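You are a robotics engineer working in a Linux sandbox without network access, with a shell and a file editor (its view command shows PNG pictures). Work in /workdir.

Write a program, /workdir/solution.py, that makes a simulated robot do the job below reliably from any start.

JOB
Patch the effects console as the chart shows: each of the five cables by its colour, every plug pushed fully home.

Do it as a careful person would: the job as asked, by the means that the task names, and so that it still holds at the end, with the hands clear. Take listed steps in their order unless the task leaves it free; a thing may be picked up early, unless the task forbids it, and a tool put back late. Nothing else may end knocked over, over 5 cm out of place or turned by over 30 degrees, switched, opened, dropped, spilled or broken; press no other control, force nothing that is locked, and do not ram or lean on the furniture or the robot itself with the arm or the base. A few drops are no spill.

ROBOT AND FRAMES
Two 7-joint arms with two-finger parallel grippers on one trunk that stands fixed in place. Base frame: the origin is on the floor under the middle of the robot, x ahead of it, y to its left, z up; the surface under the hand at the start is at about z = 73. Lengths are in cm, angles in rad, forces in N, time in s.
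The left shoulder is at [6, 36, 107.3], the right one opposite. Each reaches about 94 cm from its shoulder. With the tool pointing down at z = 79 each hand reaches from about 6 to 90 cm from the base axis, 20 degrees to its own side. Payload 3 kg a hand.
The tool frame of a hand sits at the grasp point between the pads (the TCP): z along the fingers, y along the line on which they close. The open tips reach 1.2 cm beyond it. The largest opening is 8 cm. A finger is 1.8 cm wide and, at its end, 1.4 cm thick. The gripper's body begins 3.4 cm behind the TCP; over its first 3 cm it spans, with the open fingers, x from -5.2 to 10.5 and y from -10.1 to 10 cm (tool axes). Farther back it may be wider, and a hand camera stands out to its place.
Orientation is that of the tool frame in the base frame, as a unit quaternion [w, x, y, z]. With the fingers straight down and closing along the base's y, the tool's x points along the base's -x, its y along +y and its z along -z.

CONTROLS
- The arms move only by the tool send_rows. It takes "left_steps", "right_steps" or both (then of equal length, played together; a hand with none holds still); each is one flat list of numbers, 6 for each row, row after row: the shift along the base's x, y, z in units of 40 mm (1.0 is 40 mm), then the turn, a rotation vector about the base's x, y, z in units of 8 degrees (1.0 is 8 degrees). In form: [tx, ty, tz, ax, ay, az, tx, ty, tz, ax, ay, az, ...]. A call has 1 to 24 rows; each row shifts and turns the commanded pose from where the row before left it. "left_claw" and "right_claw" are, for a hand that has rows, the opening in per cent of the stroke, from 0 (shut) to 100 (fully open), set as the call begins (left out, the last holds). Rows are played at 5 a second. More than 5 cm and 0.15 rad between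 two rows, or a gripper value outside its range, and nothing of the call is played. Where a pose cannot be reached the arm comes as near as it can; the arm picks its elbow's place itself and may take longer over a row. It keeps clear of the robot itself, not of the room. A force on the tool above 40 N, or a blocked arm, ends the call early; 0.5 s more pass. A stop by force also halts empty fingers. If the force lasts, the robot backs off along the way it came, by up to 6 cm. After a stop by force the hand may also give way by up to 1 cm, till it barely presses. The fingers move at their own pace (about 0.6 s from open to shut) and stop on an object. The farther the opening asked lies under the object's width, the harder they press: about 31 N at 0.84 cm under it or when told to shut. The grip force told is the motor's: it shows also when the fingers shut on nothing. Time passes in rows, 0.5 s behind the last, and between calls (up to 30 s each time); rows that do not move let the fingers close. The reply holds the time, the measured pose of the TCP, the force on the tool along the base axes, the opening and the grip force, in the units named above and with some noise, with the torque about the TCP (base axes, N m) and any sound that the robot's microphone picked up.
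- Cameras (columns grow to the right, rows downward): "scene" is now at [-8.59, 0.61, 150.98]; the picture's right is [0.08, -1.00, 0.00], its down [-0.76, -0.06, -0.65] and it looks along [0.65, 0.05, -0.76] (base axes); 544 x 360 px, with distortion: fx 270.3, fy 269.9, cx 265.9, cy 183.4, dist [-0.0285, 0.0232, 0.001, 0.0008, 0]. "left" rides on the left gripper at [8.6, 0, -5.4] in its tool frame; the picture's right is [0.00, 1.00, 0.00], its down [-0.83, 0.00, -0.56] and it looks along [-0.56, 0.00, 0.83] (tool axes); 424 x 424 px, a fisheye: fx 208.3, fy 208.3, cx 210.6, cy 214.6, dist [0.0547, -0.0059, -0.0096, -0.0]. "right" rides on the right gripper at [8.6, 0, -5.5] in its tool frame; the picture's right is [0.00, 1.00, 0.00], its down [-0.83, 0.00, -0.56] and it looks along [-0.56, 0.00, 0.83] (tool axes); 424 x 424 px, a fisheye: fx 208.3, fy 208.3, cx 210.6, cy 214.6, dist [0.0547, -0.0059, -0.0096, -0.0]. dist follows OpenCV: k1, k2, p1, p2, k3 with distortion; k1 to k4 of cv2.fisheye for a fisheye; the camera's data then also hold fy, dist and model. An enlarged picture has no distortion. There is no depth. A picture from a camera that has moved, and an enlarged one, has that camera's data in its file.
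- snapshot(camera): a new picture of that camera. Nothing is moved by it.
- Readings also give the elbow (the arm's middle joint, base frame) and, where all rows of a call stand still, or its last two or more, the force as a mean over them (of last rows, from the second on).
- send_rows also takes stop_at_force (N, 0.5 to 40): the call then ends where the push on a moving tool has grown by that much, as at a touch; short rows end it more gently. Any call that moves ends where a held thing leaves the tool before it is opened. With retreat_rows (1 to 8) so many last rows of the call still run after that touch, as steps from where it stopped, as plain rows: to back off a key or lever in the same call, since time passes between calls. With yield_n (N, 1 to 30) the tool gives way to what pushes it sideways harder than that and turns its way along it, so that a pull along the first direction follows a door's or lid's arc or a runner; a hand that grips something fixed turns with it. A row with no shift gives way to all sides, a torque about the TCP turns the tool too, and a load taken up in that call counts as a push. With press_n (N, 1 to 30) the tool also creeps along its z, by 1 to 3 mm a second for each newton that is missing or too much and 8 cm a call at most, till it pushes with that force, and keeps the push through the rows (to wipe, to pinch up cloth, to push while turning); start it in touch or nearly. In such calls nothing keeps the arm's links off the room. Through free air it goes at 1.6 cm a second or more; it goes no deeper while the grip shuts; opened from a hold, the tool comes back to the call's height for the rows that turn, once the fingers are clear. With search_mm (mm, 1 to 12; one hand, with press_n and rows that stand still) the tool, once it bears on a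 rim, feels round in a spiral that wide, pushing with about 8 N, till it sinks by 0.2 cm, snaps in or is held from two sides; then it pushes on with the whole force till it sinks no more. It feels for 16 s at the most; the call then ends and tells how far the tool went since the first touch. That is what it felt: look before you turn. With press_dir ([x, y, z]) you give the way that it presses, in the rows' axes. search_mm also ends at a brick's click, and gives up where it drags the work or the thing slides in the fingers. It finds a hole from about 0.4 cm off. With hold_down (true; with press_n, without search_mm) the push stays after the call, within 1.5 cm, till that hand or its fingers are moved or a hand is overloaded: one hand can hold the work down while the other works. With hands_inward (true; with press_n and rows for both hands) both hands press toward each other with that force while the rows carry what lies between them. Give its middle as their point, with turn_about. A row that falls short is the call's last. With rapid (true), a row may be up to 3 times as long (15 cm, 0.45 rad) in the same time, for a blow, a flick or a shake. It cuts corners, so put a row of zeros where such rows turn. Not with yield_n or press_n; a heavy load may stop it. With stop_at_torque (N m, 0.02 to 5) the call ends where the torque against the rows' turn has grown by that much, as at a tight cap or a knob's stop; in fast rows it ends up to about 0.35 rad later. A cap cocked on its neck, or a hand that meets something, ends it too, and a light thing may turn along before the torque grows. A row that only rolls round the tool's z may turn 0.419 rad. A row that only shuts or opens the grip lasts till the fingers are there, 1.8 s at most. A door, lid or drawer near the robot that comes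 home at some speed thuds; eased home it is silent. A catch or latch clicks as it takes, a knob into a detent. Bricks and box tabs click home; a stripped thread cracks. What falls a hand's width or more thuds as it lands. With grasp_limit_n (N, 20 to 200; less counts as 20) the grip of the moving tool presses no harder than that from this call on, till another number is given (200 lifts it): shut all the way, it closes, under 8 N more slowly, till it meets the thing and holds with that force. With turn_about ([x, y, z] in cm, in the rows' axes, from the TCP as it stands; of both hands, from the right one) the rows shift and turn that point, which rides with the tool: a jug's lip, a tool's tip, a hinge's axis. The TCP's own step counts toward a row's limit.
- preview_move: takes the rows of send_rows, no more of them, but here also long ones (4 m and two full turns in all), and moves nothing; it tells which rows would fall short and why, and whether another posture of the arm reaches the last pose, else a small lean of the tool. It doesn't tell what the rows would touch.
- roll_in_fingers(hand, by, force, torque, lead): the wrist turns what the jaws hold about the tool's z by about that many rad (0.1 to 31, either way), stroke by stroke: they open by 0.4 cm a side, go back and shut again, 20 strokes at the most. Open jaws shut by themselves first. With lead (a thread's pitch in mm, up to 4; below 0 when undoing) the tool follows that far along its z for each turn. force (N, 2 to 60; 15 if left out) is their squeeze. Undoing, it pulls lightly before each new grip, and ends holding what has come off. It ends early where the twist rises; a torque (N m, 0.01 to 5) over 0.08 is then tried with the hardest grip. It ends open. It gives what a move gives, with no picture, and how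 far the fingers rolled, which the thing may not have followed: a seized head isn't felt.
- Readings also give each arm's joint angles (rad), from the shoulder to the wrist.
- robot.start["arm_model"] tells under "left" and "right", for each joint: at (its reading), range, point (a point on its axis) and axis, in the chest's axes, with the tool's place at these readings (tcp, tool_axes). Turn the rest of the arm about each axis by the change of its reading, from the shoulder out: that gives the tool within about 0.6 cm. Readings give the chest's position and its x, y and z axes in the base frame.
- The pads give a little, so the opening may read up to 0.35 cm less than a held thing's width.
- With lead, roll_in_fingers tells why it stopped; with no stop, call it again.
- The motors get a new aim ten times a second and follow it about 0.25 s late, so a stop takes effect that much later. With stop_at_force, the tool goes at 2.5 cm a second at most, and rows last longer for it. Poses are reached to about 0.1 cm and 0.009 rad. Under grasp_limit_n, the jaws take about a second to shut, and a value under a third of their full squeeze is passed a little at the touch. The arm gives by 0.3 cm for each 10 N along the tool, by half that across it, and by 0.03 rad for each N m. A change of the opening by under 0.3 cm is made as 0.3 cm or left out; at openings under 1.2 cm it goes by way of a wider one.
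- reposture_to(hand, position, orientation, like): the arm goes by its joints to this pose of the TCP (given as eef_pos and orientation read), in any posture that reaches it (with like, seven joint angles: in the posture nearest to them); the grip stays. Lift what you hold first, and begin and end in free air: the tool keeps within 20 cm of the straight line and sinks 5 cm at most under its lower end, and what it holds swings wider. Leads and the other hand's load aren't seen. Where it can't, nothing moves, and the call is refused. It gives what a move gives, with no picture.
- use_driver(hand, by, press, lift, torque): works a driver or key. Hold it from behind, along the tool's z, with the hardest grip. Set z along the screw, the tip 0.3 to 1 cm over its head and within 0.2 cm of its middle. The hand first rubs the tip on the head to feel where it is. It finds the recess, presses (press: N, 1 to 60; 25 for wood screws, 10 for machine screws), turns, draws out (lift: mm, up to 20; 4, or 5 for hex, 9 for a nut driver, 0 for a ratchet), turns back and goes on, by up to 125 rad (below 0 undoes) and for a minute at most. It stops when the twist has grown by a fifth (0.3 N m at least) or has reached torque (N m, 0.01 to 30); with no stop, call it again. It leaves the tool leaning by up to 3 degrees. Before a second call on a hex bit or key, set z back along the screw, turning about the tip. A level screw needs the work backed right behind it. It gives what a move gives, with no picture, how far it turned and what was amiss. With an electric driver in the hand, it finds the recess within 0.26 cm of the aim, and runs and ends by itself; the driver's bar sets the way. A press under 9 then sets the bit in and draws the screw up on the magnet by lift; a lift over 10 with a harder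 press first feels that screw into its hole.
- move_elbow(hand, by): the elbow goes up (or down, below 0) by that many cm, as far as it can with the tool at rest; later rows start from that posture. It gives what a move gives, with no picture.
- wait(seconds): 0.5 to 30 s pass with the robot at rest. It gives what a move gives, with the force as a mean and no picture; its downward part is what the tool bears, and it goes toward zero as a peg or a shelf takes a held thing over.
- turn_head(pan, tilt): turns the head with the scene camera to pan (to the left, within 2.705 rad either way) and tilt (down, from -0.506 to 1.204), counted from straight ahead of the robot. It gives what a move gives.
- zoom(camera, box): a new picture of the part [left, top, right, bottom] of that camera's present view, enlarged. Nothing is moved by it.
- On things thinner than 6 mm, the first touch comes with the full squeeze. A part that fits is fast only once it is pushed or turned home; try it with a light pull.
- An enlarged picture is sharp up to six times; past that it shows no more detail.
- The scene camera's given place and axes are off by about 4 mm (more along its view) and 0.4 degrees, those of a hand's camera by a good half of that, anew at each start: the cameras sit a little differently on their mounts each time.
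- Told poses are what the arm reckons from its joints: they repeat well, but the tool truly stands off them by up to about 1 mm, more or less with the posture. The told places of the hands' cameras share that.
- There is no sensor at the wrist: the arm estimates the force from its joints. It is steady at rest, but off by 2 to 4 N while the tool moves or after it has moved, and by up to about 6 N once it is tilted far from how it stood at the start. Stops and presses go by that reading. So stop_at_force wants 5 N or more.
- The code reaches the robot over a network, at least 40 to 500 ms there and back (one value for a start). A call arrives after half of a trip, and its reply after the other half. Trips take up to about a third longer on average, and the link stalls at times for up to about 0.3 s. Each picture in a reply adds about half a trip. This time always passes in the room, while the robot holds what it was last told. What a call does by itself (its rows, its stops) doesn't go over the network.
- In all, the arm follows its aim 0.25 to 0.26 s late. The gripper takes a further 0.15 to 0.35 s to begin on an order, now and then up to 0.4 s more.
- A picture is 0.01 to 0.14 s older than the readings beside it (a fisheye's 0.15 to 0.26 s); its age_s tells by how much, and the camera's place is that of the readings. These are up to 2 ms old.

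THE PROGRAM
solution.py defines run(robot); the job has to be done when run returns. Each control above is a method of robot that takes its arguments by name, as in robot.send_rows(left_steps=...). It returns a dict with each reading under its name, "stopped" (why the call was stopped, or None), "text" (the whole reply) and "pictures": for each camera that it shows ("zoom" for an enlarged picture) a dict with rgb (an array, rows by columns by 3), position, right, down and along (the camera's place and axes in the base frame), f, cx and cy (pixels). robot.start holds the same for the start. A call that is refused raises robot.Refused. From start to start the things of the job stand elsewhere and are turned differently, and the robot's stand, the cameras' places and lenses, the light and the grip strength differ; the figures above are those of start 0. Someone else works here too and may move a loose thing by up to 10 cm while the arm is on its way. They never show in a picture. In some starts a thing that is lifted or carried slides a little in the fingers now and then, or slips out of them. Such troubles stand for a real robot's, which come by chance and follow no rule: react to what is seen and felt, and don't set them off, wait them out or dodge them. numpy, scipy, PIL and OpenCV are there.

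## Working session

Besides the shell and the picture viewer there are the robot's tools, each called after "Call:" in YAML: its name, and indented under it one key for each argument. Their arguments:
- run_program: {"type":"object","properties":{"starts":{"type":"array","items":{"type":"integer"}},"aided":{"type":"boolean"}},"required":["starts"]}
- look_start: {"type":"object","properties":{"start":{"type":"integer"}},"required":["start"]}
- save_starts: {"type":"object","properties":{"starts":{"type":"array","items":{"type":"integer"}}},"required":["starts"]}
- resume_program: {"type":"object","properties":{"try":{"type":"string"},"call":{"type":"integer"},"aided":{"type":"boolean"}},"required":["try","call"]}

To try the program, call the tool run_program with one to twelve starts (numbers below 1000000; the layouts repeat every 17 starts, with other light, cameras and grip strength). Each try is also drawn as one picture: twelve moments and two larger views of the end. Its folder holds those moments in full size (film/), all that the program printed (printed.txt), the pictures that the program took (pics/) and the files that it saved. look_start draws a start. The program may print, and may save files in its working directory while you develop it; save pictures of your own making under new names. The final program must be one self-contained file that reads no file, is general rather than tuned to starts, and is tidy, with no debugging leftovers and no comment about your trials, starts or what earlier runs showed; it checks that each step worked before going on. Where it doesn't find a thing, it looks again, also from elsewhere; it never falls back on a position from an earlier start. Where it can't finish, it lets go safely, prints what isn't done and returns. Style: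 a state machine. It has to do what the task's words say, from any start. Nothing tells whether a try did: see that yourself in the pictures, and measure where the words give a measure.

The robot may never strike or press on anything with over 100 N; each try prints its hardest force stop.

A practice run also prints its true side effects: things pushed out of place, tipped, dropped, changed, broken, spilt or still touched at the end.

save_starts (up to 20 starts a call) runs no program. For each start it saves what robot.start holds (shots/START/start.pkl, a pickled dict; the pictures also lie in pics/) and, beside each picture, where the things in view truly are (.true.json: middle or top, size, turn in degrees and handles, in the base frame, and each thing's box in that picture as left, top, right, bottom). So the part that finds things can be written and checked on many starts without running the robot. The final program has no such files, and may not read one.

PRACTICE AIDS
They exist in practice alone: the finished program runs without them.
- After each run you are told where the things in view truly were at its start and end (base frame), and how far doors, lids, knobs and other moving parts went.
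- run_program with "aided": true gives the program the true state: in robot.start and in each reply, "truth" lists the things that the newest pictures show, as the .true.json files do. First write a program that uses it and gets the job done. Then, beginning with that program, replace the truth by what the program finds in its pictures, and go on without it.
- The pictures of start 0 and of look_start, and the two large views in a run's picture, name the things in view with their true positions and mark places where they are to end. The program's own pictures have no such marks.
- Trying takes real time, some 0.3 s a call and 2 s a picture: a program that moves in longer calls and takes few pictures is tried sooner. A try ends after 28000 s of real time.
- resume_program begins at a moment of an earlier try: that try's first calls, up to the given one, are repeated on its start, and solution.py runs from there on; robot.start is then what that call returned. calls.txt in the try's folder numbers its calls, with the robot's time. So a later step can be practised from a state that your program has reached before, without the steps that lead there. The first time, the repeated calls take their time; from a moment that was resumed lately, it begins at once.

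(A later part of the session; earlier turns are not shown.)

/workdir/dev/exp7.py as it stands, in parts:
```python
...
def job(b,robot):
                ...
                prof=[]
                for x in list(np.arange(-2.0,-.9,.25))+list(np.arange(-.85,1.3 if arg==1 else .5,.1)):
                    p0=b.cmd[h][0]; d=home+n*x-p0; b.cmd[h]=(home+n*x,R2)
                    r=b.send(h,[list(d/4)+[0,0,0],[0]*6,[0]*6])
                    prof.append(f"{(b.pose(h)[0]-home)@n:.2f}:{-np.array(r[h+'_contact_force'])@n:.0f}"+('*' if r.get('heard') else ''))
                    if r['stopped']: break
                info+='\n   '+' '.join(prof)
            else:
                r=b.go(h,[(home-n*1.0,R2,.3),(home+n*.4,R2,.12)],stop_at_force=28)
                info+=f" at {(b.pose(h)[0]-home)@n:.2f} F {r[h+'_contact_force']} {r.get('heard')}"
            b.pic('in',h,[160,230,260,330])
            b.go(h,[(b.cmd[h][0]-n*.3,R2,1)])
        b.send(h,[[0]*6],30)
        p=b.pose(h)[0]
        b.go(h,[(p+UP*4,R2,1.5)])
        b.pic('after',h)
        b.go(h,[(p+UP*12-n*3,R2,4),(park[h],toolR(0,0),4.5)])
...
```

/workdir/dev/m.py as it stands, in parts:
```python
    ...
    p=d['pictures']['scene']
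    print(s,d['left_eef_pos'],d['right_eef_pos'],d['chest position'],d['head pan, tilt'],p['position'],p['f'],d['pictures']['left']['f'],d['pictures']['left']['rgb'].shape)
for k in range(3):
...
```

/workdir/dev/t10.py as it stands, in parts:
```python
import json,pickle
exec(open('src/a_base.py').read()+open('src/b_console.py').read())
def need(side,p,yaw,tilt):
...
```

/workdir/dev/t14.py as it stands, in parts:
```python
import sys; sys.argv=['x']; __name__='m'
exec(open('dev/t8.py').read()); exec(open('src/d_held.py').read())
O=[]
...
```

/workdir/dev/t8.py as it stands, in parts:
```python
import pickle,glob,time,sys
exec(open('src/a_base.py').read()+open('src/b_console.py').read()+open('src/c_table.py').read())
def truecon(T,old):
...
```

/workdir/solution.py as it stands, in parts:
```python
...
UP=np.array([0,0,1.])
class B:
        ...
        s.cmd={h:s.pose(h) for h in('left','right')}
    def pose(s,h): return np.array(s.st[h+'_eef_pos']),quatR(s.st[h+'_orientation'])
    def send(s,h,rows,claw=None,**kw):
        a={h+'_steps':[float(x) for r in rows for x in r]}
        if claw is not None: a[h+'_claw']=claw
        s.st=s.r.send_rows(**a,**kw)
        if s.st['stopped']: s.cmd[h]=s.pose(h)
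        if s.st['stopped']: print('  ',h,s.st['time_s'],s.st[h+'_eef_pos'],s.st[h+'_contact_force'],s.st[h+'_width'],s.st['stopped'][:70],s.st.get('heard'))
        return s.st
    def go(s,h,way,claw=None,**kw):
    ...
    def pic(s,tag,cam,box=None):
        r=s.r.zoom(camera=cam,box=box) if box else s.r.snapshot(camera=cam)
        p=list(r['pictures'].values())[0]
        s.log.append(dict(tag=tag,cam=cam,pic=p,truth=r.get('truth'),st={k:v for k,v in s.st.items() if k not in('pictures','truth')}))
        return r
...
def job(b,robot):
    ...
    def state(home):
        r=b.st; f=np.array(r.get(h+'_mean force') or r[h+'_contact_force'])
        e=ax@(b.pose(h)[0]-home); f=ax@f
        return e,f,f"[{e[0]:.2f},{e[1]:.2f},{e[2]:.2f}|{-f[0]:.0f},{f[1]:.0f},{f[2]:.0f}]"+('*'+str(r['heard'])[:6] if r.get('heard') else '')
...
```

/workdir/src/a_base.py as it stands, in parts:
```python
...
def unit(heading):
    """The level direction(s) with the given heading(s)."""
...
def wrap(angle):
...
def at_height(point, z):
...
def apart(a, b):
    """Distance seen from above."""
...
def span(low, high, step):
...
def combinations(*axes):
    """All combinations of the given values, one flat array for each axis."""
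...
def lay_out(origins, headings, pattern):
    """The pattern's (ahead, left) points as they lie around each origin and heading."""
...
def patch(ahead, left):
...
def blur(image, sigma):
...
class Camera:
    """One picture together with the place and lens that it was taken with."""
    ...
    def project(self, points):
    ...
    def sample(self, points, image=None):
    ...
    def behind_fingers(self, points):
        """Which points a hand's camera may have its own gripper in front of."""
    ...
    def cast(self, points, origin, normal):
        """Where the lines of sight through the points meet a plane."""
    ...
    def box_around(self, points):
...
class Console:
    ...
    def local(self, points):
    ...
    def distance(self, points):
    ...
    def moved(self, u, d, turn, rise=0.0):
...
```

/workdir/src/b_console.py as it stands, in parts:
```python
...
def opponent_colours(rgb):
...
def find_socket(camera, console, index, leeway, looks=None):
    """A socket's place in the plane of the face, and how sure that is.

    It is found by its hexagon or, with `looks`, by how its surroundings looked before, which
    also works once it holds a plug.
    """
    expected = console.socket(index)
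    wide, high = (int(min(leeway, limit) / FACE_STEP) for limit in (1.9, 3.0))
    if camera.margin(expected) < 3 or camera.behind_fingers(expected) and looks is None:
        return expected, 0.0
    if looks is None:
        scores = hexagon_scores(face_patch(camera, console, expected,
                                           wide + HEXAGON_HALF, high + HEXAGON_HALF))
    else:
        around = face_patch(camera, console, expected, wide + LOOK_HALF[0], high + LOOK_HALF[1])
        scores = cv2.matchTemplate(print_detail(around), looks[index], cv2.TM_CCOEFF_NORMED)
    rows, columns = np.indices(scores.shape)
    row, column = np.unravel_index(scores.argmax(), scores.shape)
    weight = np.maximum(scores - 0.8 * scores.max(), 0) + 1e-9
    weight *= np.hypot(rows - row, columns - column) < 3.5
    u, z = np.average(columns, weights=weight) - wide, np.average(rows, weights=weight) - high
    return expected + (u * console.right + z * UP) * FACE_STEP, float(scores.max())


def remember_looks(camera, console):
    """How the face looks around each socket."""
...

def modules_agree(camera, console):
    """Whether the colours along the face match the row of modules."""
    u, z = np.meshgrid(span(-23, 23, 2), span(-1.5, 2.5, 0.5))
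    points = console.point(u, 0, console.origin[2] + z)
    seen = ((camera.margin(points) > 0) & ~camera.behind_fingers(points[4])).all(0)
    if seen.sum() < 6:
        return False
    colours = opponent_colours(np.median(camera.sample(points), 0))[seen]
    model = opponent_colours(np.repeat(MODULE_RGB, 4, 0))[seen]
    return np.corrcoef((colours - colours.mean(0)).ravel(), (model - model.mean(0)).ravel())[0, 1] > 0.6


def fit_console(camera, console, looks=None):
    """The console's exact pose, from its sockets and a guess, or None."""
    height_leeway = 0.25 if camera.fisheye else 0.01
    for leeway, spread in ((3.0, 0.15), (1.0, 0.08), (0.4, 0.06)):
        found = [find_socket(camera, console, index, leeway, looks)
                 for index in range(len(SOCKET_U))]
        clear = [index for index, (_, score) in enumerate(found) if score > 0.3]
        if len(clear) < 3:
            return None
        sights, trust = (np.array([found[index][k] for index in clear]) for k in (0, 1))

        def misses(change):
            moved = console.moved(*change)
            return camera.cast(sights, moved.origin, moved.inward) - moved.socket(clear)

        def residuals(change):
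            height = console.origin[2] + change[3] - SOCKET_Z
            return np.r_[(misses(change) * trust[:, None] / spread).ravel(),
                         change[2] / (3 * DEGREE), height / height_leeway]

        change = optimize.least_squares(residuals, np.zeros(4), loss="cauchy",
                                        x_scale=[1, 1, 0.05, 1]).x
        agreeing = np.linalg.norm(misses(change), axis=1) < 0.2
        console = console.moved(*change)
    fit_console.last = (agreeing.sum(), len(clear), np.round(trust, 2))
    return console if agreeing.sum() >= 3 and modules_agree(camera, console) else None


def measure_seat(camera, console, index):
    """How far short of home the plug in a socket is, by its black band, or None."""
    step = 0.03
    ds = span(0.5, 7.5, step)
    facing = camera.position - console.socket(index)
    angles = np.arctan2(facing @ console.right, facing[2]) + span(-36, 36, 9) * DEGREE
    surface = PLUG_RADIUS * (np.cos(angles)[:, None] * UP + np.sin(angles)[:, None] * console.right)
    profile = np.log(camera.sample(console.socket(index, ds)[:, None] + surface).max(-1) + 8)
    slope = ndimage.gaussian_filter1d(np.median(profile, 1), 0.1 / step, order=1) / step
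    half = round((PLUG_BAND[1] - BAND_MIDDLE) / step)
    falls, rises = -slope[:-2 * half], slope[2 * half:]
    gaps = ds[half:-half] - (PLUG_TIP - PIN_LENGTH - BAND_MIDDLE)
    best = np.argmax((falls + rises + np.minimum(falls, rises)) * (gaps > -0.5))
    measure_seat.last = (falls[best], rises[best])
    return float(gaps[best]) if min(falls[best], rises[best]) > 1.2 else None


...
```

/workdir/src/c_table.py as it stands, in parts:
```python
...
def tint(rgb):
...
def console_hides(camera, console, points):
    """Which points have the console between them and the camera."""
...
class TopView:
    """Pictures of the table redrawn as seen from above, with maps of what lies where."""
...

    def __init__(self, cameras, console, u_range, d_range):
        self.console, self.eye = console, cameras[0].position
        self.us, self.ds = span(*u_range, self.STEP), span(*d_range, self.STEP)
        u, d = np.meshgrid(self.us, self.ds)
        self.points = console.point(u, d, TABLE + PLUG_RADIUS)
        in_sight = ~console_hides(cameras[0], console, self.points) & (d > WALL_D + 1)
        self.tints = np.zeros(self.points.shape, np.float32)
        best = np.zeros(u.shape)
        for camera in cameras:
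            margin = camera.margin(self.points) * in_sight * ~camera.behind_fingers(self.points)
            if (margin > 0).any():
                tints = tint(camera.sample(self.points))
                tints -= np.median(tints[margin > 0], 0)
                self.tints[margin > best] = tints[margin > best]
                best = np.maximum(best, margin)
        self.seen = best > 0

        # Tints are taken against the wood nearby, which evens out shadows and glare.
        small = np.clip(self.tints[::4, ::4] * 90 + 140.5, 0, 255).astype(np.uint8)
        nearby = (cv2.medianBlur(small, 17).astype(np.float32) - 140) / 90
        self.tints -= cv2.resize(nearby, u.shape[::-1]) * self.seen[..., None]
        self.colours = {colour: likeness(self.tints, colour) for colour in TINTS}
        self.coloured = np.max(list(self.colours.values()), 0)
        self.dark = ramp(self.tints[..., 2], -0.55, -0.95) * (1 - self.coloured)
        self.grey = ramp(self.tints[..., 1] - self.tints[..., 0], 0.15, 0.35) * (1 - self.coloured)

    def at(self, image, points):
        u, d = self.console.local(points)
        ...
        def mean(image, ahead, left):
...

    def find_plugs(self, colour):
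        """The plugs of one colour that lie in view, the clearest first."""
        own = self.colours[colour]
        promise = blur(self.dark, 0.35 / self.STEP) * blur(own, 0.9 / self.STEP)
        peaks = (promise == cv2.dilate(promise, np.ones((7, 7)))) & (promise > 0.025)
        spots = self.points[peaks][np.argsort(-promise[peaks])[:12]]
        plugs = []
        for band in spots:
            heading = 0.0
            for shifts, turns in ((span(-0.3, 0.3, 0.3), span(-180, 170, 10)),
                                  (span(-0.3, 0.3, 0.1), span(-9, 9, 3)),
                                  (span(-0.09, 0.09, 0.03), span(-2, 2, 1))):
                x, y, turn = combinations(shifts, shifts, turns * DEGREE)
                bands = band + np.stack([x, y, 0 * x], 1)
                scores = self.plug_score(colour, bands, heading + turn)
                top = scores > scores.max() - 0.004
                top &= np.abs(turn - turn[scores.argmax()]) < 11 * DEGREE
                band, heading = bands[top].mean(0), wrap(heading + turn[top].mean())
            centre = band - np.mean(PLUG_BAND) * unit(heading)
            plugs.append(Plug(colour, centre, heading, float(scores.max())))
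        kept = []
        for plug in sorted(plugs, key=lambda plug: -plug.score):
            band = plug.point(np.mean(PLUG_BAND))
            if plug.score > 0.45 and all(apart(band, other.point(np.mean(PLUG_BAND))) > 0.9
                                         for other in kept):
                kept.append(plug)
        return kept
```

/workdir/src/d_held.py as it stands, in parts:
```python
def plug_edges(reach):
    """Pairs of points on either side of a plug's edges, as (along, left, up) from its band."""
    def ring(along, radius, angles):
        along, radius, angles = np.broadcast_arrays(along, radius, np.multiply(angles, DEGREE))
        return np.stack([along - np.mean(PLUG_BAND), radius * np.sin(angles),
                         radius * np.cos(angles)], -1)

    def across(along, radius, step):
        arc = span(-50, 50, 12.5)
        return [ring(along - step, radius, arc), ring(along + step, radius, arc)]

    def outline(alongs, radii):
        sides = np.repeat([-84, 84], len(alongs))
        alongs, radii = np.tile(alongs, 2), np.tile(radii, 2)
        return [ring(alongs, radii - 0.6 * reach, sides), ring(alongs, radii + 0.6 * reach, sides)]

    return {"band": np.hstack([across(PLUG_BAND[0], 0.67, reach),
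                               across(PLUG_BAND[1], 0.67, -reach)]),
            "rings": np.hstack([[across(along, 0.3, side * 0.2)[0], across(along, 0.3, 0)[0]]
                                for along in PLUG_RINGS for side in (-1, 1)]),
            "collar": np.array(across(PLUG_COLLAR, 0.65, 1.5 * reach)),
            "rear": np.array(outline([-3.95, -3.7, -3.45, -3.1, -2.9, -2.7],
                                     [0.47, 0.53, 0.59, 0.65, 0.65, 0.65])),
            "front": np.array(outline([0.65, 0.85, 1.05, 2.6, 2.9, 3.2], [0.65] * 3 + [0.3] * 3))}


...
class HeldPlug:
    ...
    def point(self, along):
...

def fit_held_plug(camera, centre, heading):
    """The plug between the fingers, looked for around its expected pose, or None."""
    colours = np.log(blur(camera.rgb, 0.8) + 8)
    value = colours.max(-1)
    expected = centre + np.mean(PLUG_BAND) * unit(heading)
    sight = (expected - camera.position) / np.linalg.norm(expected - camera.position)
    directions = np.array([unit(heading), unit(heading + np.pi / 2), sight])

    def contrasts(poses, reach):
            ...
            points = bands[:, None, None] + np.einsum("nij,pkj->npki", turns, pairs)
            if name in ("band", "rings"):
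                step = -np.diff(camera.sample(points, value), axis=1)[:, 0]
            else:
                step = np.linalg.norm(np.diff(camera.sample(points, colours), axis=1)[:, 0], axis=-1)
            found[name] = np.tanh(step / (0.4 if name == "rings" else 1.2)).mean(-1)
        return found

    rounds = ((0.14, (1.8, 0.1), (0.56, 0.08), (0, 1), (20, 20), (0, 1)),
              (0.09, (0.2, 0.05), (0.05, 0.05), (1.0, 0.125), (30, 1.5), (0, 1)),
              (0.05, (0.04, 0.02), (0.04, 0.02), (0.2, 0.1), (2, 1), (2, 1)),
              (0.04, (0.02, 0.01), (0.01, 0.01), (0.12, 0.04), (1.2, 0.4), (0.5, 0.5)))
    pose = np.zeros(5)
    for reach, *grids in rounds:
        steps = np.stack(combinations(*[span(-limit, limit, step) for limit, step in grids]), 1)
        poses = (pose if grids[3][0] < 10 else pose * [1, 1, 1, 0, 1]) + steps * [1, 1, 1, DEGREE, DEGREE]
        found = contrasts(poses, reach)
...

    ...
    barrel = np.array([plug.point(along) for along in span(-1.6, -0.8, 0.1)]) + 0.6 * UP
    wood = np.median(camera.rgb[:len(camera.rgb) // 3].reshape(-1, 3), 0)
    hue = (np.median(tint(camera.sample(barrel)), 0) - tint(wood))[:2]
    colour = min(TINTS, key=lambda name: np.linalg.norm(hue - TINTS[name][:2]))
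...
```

View /workdir/dev/a.png

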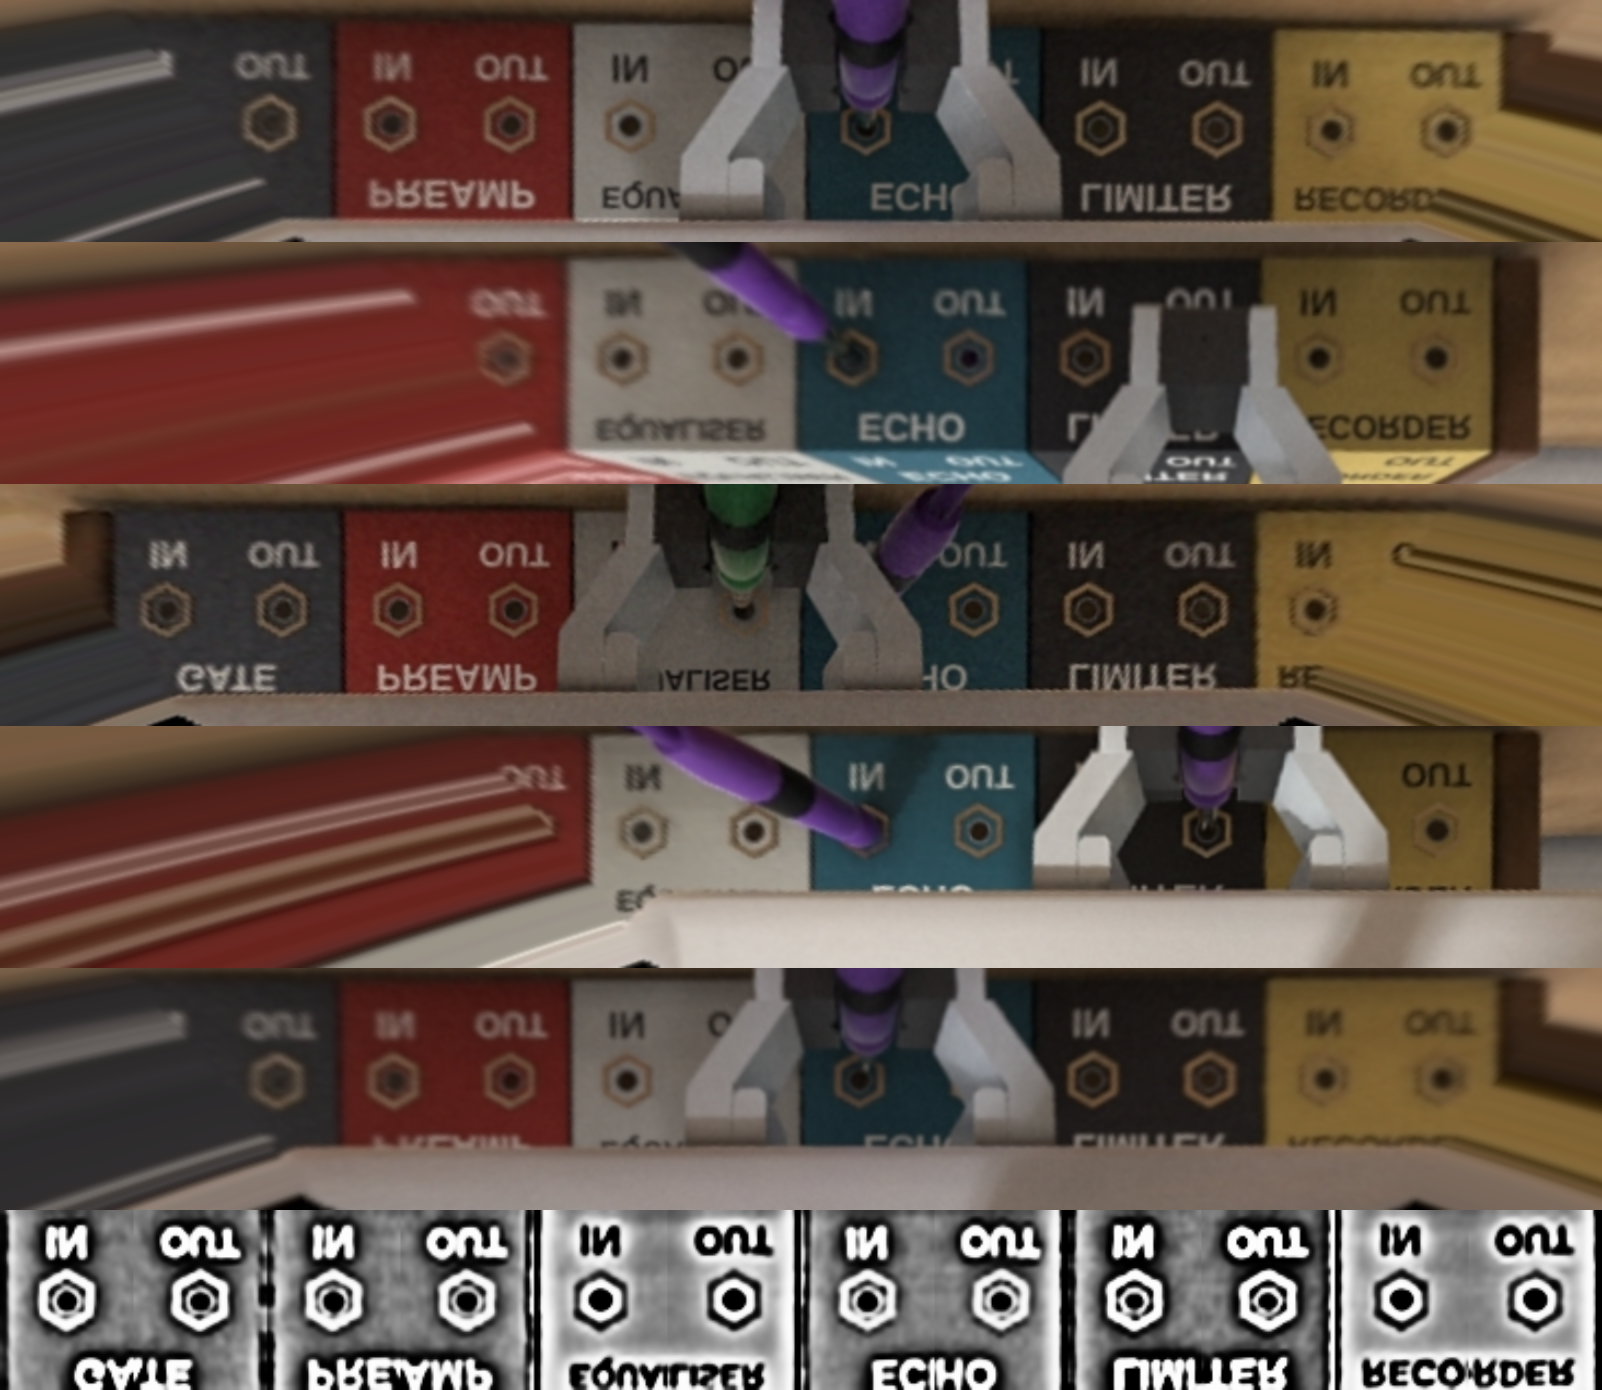

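```bash
cd /workdir; python - <<'EOF'
s=open('src/b_console.py').read()
a=s.index("def modules_agree"); b=s.index("def fit_console")
s=s[:a]+'''def modules_agree(camera, console):
    """Whether the colours along the face match the modules best without a shift by sockets."""
    u, z = np.meshgrid(span(-23, 23, 2), span(-2.5, 1.5, 0.5))
    points = console.point(u, 0, console.origin[2] + z)
    seen = np.flatnonzero((camera.margin(points) > 0).all(0))
    colours = opponent_colours(np.median(camera.sample(points), 0))[seen]
    model = opponent_colours(np.repeat(MODULE_RGB, 4, 0))
    matches = []
    for shift in (0, -2, 2, -4, 4):
        shifted = model[np.clip(seen + shift, 0, len(model) - 1)]
        matches.append(np.sum((colours - colours.mean(0)) * shifted)
                       / (np.linalg.norm(shifted - shifted.mean(0)) + 1e-6))
    return len(seen) >= 6 and np.argmax(matches) == 0


'''+s[b:]
s=s.replace("if camera.margin(expected) < 3 or camera.behind_fingers(expected) and looks is None:","if camera.margin(expected) < 3:")
open('src/b_console.py','w').write(s)

s=open('src/c_table.py').read()
s=s.replace("np.mean(PLUG_BAND)","BAND_MIDDLE")
a=s.index("    def __init__(self, cameras"); b=s.index("        # Tints are taken")
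s=s[:a]+'''    def __init__(self, cameras, console, u_range, d_range):
        self.console, self.cameras = console, cameras
        self.us, self.ds = span(*u_range, self.STEP), span(*d_range, self.STEP)
        u, d = np.meshgrid(self.us, self.ds)
        self.points = console.point(u, d, TABLE + PLUG_RADIUS)
        self.tints, self.wood = np.zeros(self.points.shape, np.float32), np.zeros(3)
        best = np.zeros(u.shape)
        for camera in cameras:
            hidden = console_hides(camera, console, self.points) | camera.behind_fingers(self.points)
            margin = camera.margin(self.points) * ~hidden * (d > WALL_D + 1)
            if (margin > 0).any():
                tints = tint(camera.sample(self.points))
                self.wood = np.median(tints[margin > 0], 0)
                self.tints[margin > best] = tints[margin > best] - self.wood
                best = np.maximum(best, margin)
        self.seen = best > 0

'''+s[b:]
s=s.replace('''(1 - self.coloured)

    def at''','''(1 - self.coloured)
        self.clutter = blur(np.maximum(self.coloured, np.maximum(self.dark, self.grey)), 1.0)

    def at''')
s=s.replace('''    def find_plugs(self, colour):
        """The plugs of one colour that lie in view, the clearest first."""''','''    def find_plugs(self, colour, seated_bands=()):
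        """The plugs of one colour that lie on the table, the clearest first."""''')
a=s.index("        kept = []")
s=s[:a]+'''        taken = [camera.cast(band, self.points[0, 0], UP)
                 for camera in self.cameras for band in seated_bands]
        kept = []
        for plug in sorted(plugs, key=lambda plug: -plug.score):
            if plug.score > 0.45 and all(apart(plug.point(BAND_MIDDLE), band) > 0.9 for band in taken):
                kept.append(plug)
                taken.append(plug.point(BAND_MIDDLE))
        return kept

    def follow_cable(self, plug, length=12):
        """Places along the cable, 1 cm apart from the plug's rear on, and its heading there."""
        own = blur(self.colours[plug.colour], 1.0)
        bends = span(-24, 24, 4) * DEGREE
        places = np.array([[plug.point(PLUG_REAR)]])
        headings, scores = np.array([[plug.heading]]), np.zeros(1)
        for _ in range(length):
            parent, bend = combinations(np.arange(len(scores)), bends)
            heading = headings[parent, -1] + bend
            on_cable = self.at(own, lay_out(places[parent, -1], heading,
                                            patch([-1, -0.67, -0.33], [-0.08, 0.08]))).mean(-1)
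            scores = scores[parent] + on_cable - 1.5 * bend ** 2
            keep = np.argsort(-scores)[:60]
            place = places[parent, -1] - unit(heading)
            places = np.hstack([places[parent], place[:, None]])[keep]
            headings = np.hstack([headings[parent], heading[:, None]])[keep]
            scores = scores[keep]
        places, headings = places[0], headings[0]
        return [(k, places[k], (headings[k] + headings[k + 1]) / 2) for k in range(1, length)
                if self.at(own, places[k - 1:k + 2]).min() > 0.5]


'''
open('src/c_table.py','w').write(s)

s=open('src/d_held.py').read()
s=s.replace("np.mean(PLUG_BAND)","BAND_MIDDLE")
s=s.replace("PLUG_BAND[0], 0.67","PLUG_BAND[0], 0.69").replace("PLUG_BAND[1], 0.67","PLUG_BAND[1], 0.69").replace("PLUG_COLLAR, 0.65","PLUG_COLLAR, 0.67")
s=s.replace("across(along, 0.3, side * 0.2)[0], across(along, 0.3, 0)[0]","across(along, 0.31, side * 0.2)[0], across(along, 0.31, 0)[0]")
s=s.replace("[-3.95, -3.7, -3.45, -3.1, -2.9, -2.7]","[-4.0, -3.75, -3.5, -3.15, -2.95, -2.75]").replace("[0.47, 0.53, 0.59, 0.65, 0.65, 0.65]","[0.485, 0.545, 0.61, 0.67, 0.67, 0.67]")
s=s.replace("[0.65, 0.85, 1.05, 2.6, 2.9, 3.2], [0.65] * 3 + [0.3] * 3","[0.7, 0.9, 1.1, 2.7, 3.0, 3.3], [0.67] * 3 + [0.31] * 3")
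s=s.replace("def fit_held_plug(camera, centre, heading):","def fit_held_plug(camera, centre, heading, wood):")
s=s.replace("    wood = np.median(camera.rgb[:len(camera.rgb) // 3].reshape(-1, 3), 0)\n","").replace("- tint(wood))[:2]","- wood)[:2]")
s=s.replace("(20, 20), (0, 1))","(0, 1), (0, 1))").replace("poses = (pose if grids[3][0] < 10 else pose * [1, 1, 1, 0, 1]) + steps","poses = pose + steps")
open('src/d_held.py','w').write(s)
EOF
cat > src/e_arm.py <<'EOF'
# ---------------------------------------------------------------------------- moving the arms

SIDES = {"left": 1, "right": -1}
FINGERS_DOWN = Rotation.from_rotvec([0, np.pi, 0])
STIFFNESS = 67.0
FINGER_THICKNESS = 1.45
# The lowest parts of a hand above its fingers, as (ahead, left, up) from the grasp point.
HAND_UNDERSIDE = np.array([(*p, 3.4) for p in patch(span(-3.2, 3.2, 1.6), span(-10.1, 10.1, 1.01))]
                          + [(*p, 3.4) for p in patch([5.2], [-1.3, 0, 1.3])]
                          + [(*p, 4.3) for p in patch([-11, -9, -7.5], [-2, 0, 2])])


class Hindered(Exception):
    """A move did not get where it was to go."""


@dataclass(frozen=True, eq=False)
class Pose:
    """A hand's grasp point, the way that it faces and how far it leans back from upright."""
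    position: np.ndarray
    heading: float
    tilt: float

    @property
    def frame(self):
        return Rotation.from_euler("yz", [-self.tilt, self.heading])

    def shifted(self, offset):
        return replace(self, position=self.position + offset)

    def at(self, z):
        return replace(self, position=at_height(self.position, z))


def fingertip_drop(tilt):
    """How far the fingers reach below the grasp point."""
    return 1.2 * np.cos(tilt) + 0.9 * np.abs(np.sin(tilt))


class Link:
    """The robot, with its latest readings and the sounds heard so far."""

    def __init__(self, robot):
        self.robot, self.readings, self.snaps = robot, robot.start, 0

    def call(self, control, **arguments):
        reply = getattr(self.robot, control)(**arguments)
        self.snaps += "snap" in str(reply.get("heard"))
        if "left_eef_pos" in reply:
            self.readings = reply
        return reply

    def snapshot(self, camera, shift=0.0):
        return Camera(self.call("snapshot", camera=camera)["pictures"][camera], shift)

    def zoom(self, camera, box, shift=0.0):
        return Camera(self.call("zoom", camera=camera, box=box)["pictures"]["zoom"], shift)


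class Hand:
    def __init__(self, link, name):
        self.link, self.name, self.side = link, name, SIDES[name]
        self.shoulder = np.array([6, 36 * self.side, 107.3])
        self.rest = Pose(np.array([42, 46 * self.side, 108.0]), 0.0, 0.0)
        self.heading = 0.0
        self.camera_offset = 0.0

    def reading(self, name):
        return self.link.readings.get(f"{self.name}_{name}")

    @property
    def rotation(self):
        return Rotation.from_quat(np.roll(self.reading("orientation"), -1))

    @property
    def pose(self):
        x, y, z = self.rotation.apply([-1, 0, 0])
        return Pose(np.array(self.reading("eef_pos")),
                    self.heading + wrap(np.arctan2(y, x) - self.heading), np.arcsin(z))

    @property
    def force(self):
        return np.array(self.reading("mean force") or self.reading("contact_force"))

    @property
    def width(self):
        return self.reading("width")

    def within_wrist_range(self, pose):
        """The pose with its heading counted so that the wrist can turn there."""
        x, y, _ = pose.position - self.shoulder
        middle = np.arctan2(y, x) - self.side * 49 * DEGREE
        return replace(pose, heading=middle + wrap(pose.heading - middle))

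    def reaches(self, pose):
        axis = pose.frame.apply(UP)
        to_wrist = pose.position + 20.7 * axis - self.shoulder
        along = to_wrist @ axis
        return np.hypot(along, np.linalg.norm(to_wrist - along * axis) - 8.8) < 68.5

    def send(self, rows, opening=None, **options):
        """Plays rows of (shift, turn) and tells why they were stopped, if they were."""
        scale = np.repeat([1 / 4.0, 1 / (8 * DEGREE)], 3)
        if opening is not None:
            options[f"{self.name}_claw"] = float(opening / 8.0 * 100)
        for first in range(0, len(rows), 24):
            steps = (np.array(rows[first:first + 24]) * scale).ravel().tolist()
            stopped = self.link.call("send_rows", **{f"{self.name}_steps": steps}, **options)["stopped"]
            if stopped:
                return stopped
        return None

    def rows_through(self, poses, step):
        rows, start, rotation = [], self.pose, self.rotation
        for pose in map(self.within_wrist_range, poses):
            shift, turn, lean = (pose.position - start.position, pose.heading - start.heading,
                                 pose.tilt - start.tilt)
            count = int(max(np.linalg.norm(shift) / step,
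                            np.hypot(turn, lean) / min(0.05 * step, 0.12))) + 1
            for share in np.arange(1, count + 1) / count:
                following = Pose(pose.position, start.heading + share * turn,
                                 start.tilt + share * lean).frame * FINGERS_DOWN
                rows.append(np.r_[shift / count, (following * rotation.inv()).as_rotvec()])
                rotation = following
            start = pose
        return rows, start

    def move(self, *poses, step=4.0, opening=None, touch=None):
        """Goes through the poses at `step` cm a row; with `touch`, tells if it got there freely."""
        for _ in range(3):
            rows, goal = self.rows_through(poses, step)
            options = {} if touch is None else {"stop_at_force": touch}
            stopped = self.send(rows + [np.zeros(6)], opening, **options)
            self.heading = goal.heading if not stopped else self.heading_after_stop(goal)
            if stopped and touch is not None:
                return False
            if stopped:
                raise Hindered(stopped)
            if touch is not None or np.linalg.norm(self.pose.position - goal.position) < 0.4:
                return True
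            poses = poses[-1:]
        raise Hindered(f"the {self.name} hand does not reach {np.round(goal.position)}")

    def heading_after_stop(self, goal):
        self.heading = (self.heading + goal.heading) / 2
        return self.pose.heading

    def nudge(self, shift):
        """A small step of the aim, under load too, with a pause to read the force."""
        stopped = self.send([np.r_[shift, 0, 0, 0], np.zeros(6), np.zeros(6)])
        if stopped:
            raise Hindered(stopped)

    def set_opening(self, opening):
        self.send([np.zeros(6)], opening)

    def go_to_rest(self):
        pose = self.pose
        if np.linalg.norm(pose.position - self.rest.position) > 1:
            high = pose.at(max(pose.position[2], CONSOLE_TOP + 8))
            self.move(high, high.shifted([-4, 0, 5]), self.rest)

    def snapshot(self):
        return self.link.snapshot(self.name, self.camera_shift)

    @property
    def camera_shift(self):
        return self.camera_offset * self.rotation.apply([0, 1, 0])

    def zoom_on_grip(self):
        """A close look at what the fingers hold and at what lies just ahead of it."""
        start = self.link.robot.start
        tool = Rotation.from_quat(np.roll(start[f"{self.name}_orientation"], -1))
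        picture = start["pictures"][self.name]
        column, row = Camera(picture).project(start[f"{self.name}_eef_pos"] + tool.apply([-1, 0, 1]))
        half = 0.3 * picture["f"]
        box = [column - half, row - 1.15 * half, column + half, row + 0.85 * half]
        return self.link.zoom(self.name, [int(edge) for edge in box], self.camera_shift)


EOF
cat > src/f_plan.py <<'EOF'
# --------------------------------------------------------------------------- planning a move

TILTS = np.array([6, 12, 18]) * DEGREE
GRIP_BEHIND = 1.3
CARRY_Z = SOCKET_Z + 2.6


@dataclass(frozen=True, eq=False)
class Grasp:
    hand: Hand
    pose: Pose
    opening: float
    behind: float       # how far behind the plug's middle

    @property
    def on_cable(self):
        return self.behind > -PLUG_REAR


@dataclass(frozen=True, eq=False)
class Task:
    """A plug to be put into a socket or, with no socket, to be laid down near `spot`."""
    plug: Plug
    socket: int = None
    spot: tuple = None


class Table:
    """What a survey has shown: the console, the plugs in its sockets and those lying about."""

    def __init__(self, view, chart, seats):
        self.view, self.console, self.chart, self.seats = view, view.console, chart, seats
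        self.open_sockets = {colour: [index for index in pair if index not in seats]
                             for colour, pair in chart.items()}
        self.plugs = {}
        for colour, sockets in self.open_sockets.items():
            found = view.find_plugs(colour, self.seated_bands()) if sockets else []
            self.plugs[colour] = sorted(found[:len(sockets)], key=self.u)

    def seated_bands(self):
        return [self.console.socket(index, PLUG_TIP - PIN_LENGTH - BAND_MIDDLE + gap) + 0.6 * UP
                for index, gap in self.seats.items()]

    def u(self, plug):
        return float(self.console.local(plug.point(-GRIP_BEHIND))[0])

    def d(self, plug):
        return float(self.console.local(plug.point(-GRIP_BEHIND))[1])

    def missing(self):
        return [colour for colour, sockets in self.open_sockets.items()
                if len(self.plugs[colour]) < len(sockets)]

    def hand_is_clear(self, pose, opening):
        """Whether a hand there keeps off the console, the plugs in it and the wall."""
        fingers = [(*p, -1.2) for p in patch([-0.9, 0.9], np.array([-1, 1]) * (opening / 2 + 2.0))]
        points = pose.position + pose.frame.apply(np.vstack([HAND_UNDERSIDE, fingers]))
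        (u, d), z = self.console.local(points), points[:, 2]
        hits = (self.console.distance(points) < 0.8) & (z < CONSOLE_TOP + 0.5) | (d < WALL_D + 1.5)
        for index, gap in self.seats.items():
            hits |= ((np.abs(u - SOCKET_U[index]) < 1.2) & (d < 6.2 + gap)
                     & (z < SOCKET_Z + PLUG_RADIUS + 0.15))
        return not hits.any()

    def home_pose(self, socket, behind, tilt):
        position = self.console.socket(socket, PLUG_TIP - PIN_LENGTH + behind) + 0.75 * UP
        return Pose(position, self.console.heading, tilt)

    # Choosing what to do next.

    def next_cable(self, previous):
        """A cable is finished before another is begun; they go from the middle outward."""
        waiting = [colour for colour, plugs in self.plugs.items() if plugs]
        if not waiting:
            return None
        return min(waiting, key=lambda colour: (
            len(self.plugs[colour]) < len(self.open_sockets[colour]),
            len(self.open_sockets[colour]), colour != previous,
            abs(np.mean([self.u(plug) for plug in self.plugs[colour]]))))

    def tasks_to_make_room(self, colour):
        """Moves for other plugs that lie where this cable is to hang, the outermost first."""
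        middle = np.mean([self.u(plug) for plug in self.plugs[colour]])
        tasks = []
        for side, socket in zip((-1, 1), self.chart[colour]):
            others = [plug for other, plugs in self.plugs.items() for plug in plugs
                      if other != colour and self.d(plug) > 2
                      and side * (np.mean([self.u(p) for p in plugs]) - middle) > 0]
            limit, moves = side * SOCKET_U[socket] + 6.0, []
            for plug in sorted(others, key=lambda plug: side * self.u(plug)):
                if side * self.u(plug) >= limit:
                    break
                moves.append(Task(plug, spot=(side * (limit + 2), np.clip(self.d(plug), 12, 16))))
                limit += 6.5
            tasks += moves[-1:]
        return tasks

    def tasks_for(self, colour):
        """What may be done next for this cable, the most fitting first."""
        plugs, sockets = self.plugs[colour], self.open_sockets[colour]
        beside = [plug for plug in plugs if self.d(plug) < 4 and abs(self.u(plug)) > CONSOLE_HALF_WIDTH]
        if beside:
            return [Task(plug, spot=(self.u(plug), 12.0))
                    for plug in sorted(beside, key=lambda plug: abs(self.u(plug)))]
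        if len(plugs) == 1:
            socket = min(sockets, key=lambda index: abs(SOCKET_U[index] - self.u(plugs[0])))
            return [Task(plugs[0], socket)]
        # The plug that moves away from its partner goes first, so that the cable is not twisted.
        spreads = [self.u(plugs[1]) - SOCKET_U[sockets[0]], SOCKET_U[sockets[1]] - self.u(plugs[0])]
        return [Task(plugs[k], sockets[k]) for k in np.argsort(spreads)[::-1]
                if spreads[k] >= min(max(spreads), 9)]

    def spot_toward(self, task):
        """Where to lay a plug that cannot go into its socket in one move."""
        u = self.u(task.plug)
        return u + np.clip(np.clip(u, *(SOCKET_U[task.socket] + [-18, 18])) - u, -8, 8), 14.0

    # Choosing where to take hold and where to lay down.

    def ways_to_hold(self, view, plug, by_cable):
        """(cost, place, heading, opening, behind, half the width between the fingers)."""
        for behind, turn, room in itertools.product(span(0.5, 2.5, 0.4), span(-36, 36, 12) * DEGREE,
                                                    (1.5, 0.9)):
            width = 2 * PLUG_RADIUS / np.cos(turn) + 1.8 * abs(np.tan(turn))
            cost = abs(behind - GRIP_BEHIND) + 4 * abs(turn) + (1.5 - room)
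            yield cost, plug.point(-behind), plug.heading + turn, width + room, behind, width / 2
        if by_cable:
            for (back, place, heading), turn in itertools.product(view.follow_cable(plug),
                                                                  (0, -25 * DEGREE, 25 * DEGREE)):
                width = 0.5 / np.cos(turn) + 1.8 * abs(np.tan(turn))
                cost = 6 + 0.4 * abs(back - 2) + 4 * abs(turn)
                yield cost, place, heading + turn, width + 1.4, back - PLUG_REAR, width / 2

    def plan_grasp(self, view, task, hands, failures, crowding=0.4):
        """The best way to take the task's plug with nothing else under the fingers, or None."""
        def total_cost(way):
            return way[0] + 3 * sum(np.exp(-apart(way[1], place) ** 2) for place in failures)

        ways = self.ways_to_hold(view, task.plug, by_cable=task.socket is None)
        goal_u = task.spot[0] if task.socket is None else SOCKET_U[task.socket] + 4
        hands = sorted(hands, key=lambda hand: hand.side * goal_u)
        for way in sorted(ways, key=total_cost):
            _, place, heading, opening, behind, half_width = way
            if total_cost(way) > 7 and task.socket is not None:
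                return None
            beside = np.linspace(half_width + 0.45, opening / 2 + FINGER_THICKNESS + 0.1, 10)
            footprint = lay_out(place, heading, patch(span(-1, 1, 0.2), np.r_[beside, -beside]))
            if view.at(view.clutter + ~view.seen, footprint).max() > crowding:
                continue
            for tilt, hand in itertools.product(TILTS, hands):
                clearance = 0.08 if behind > -PLUG_REAR else 0.16
                pose = Pose(at_height(place, TABLE + clearance + fingertip_drop(tilt)), heading, tilt)
                if (hand.reaches(pose) and self.hand_is_clear(pose, opening) and
                        (task.socket is None or hand.reaches(self.home_pose(task.socket, behind, tilt)))):
                    return Grasp(hand, pose, opening, behind)
        return None

    def plan_laying(self, plug, grasp, spot):
        """The hand's pose that lays the plug on a free place near the spot, beside its partner."""
        u, d = combinations(spot[0] + span(-14, 14, 1), span(9, 22, 1))
        places = self.console.point(u, d, TABLE + PLUG_RADIUS)
        headings = np.full(len(u), self.console.heading)
        around = lay_out(places, headings, patch(span(-3, 5.5, 0.5), span(-3.2, 3.2, 0.4)))
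        under = lay_out(places, headings, patch(span(-1.5, 1.5, 0.3), span(-3, 3, 0.3)))
        others = np.maximum(self.view.clutter - 0.8 * self.view.colours[plug.colour], 0)
        cost = (np.abs(u - spot[0]) + 0.5 * np.abs(d - spot[1]) + 40 * self.view.at(others, around).mean(-1)
                + 50 * self.view.at(others, under).mean(-1))
        partners = [(self.u(other), 4.5, np.inf) for other in self.plugs[plug.colour]
                    if apart(other.centre, plug.centre) > 1.0 and other is not plug]
        partners += [(SOCKET_U[index], 6.0, 26.0) for index in self.chart[plug.colour]
                     if index in self.seats]
        for partner_u, least, most in partners:
            spread = (u - partner_u) * np.sign(self.u(plug) - partner_u)
            cost += 4 * np.maximum(least - spread, 0) + 4 * np.maximum(spread - most, 0)
        for best in np.argsort(cost):
            position = self.console.point(u[best], d[best] + grasp.behind - GRIP_BEHIND,
                                          grasp.pose.position[2] + 0.05)
            pose = Pose(position, self.console.heading, grasp.pose.tilt)
            if grasp.hand.reaches(pose) and self.hand_is_clear(pose, 2.4):
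                return pose
        return grasp.pose

    def plan_brace(self, hand, socket):
        """Where that hand can hold the console down, clear of the one at the socket, or None."""
        for tilt, spacing in itertools.product(np.array([15, 28]) * DEGREE, span(25, 45, 2)):
            u = np.clip(SOCKET_U[socket] - hand.side * spacing, -23.5, 23.5)
            pose = Pose(self.console.point(u, -3, CONSOLE_TOP + fingertip_drop(tilt)),
                        self.console.heading, tilt)
            if abs(u - SOCKET_U[socket]) > 21 and hand.reaches(pose):
                return pose
        return None


EOF
cat > src/g_job.py <<'EOF'
# -------------------------------------------------------------------------- the state machine

MOST_PICKS = 45
HOME_TOLERANCE = 0.25
# Offsets (right, up) to try in turn when the pin does not find its hole.
PROBES = [(0, 0), (0, -0.18), (0, 0.18), (0.18, 0), (-0.18, 0), (0, -0.36), (0, 0.36)]


class State(Enum):
    FIND_CONSOLE = auto()
    READ_CHART = auto()
    CALIBRATE = auto()
    SURVEY = auto()
    SEARCH = auto()
    CHOOSE = auto()
    HOVER = auto()
    GRASP = auto()
    LAY_DOWN = auto()
    CARRY = auto()
    REGRIP = auto()
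    BRACE = auto()
    ENTER = auto()
    PUSH = auto()
    RELEASE = auto()
    RECOVER = auto()
    GIVE_UP = auto()
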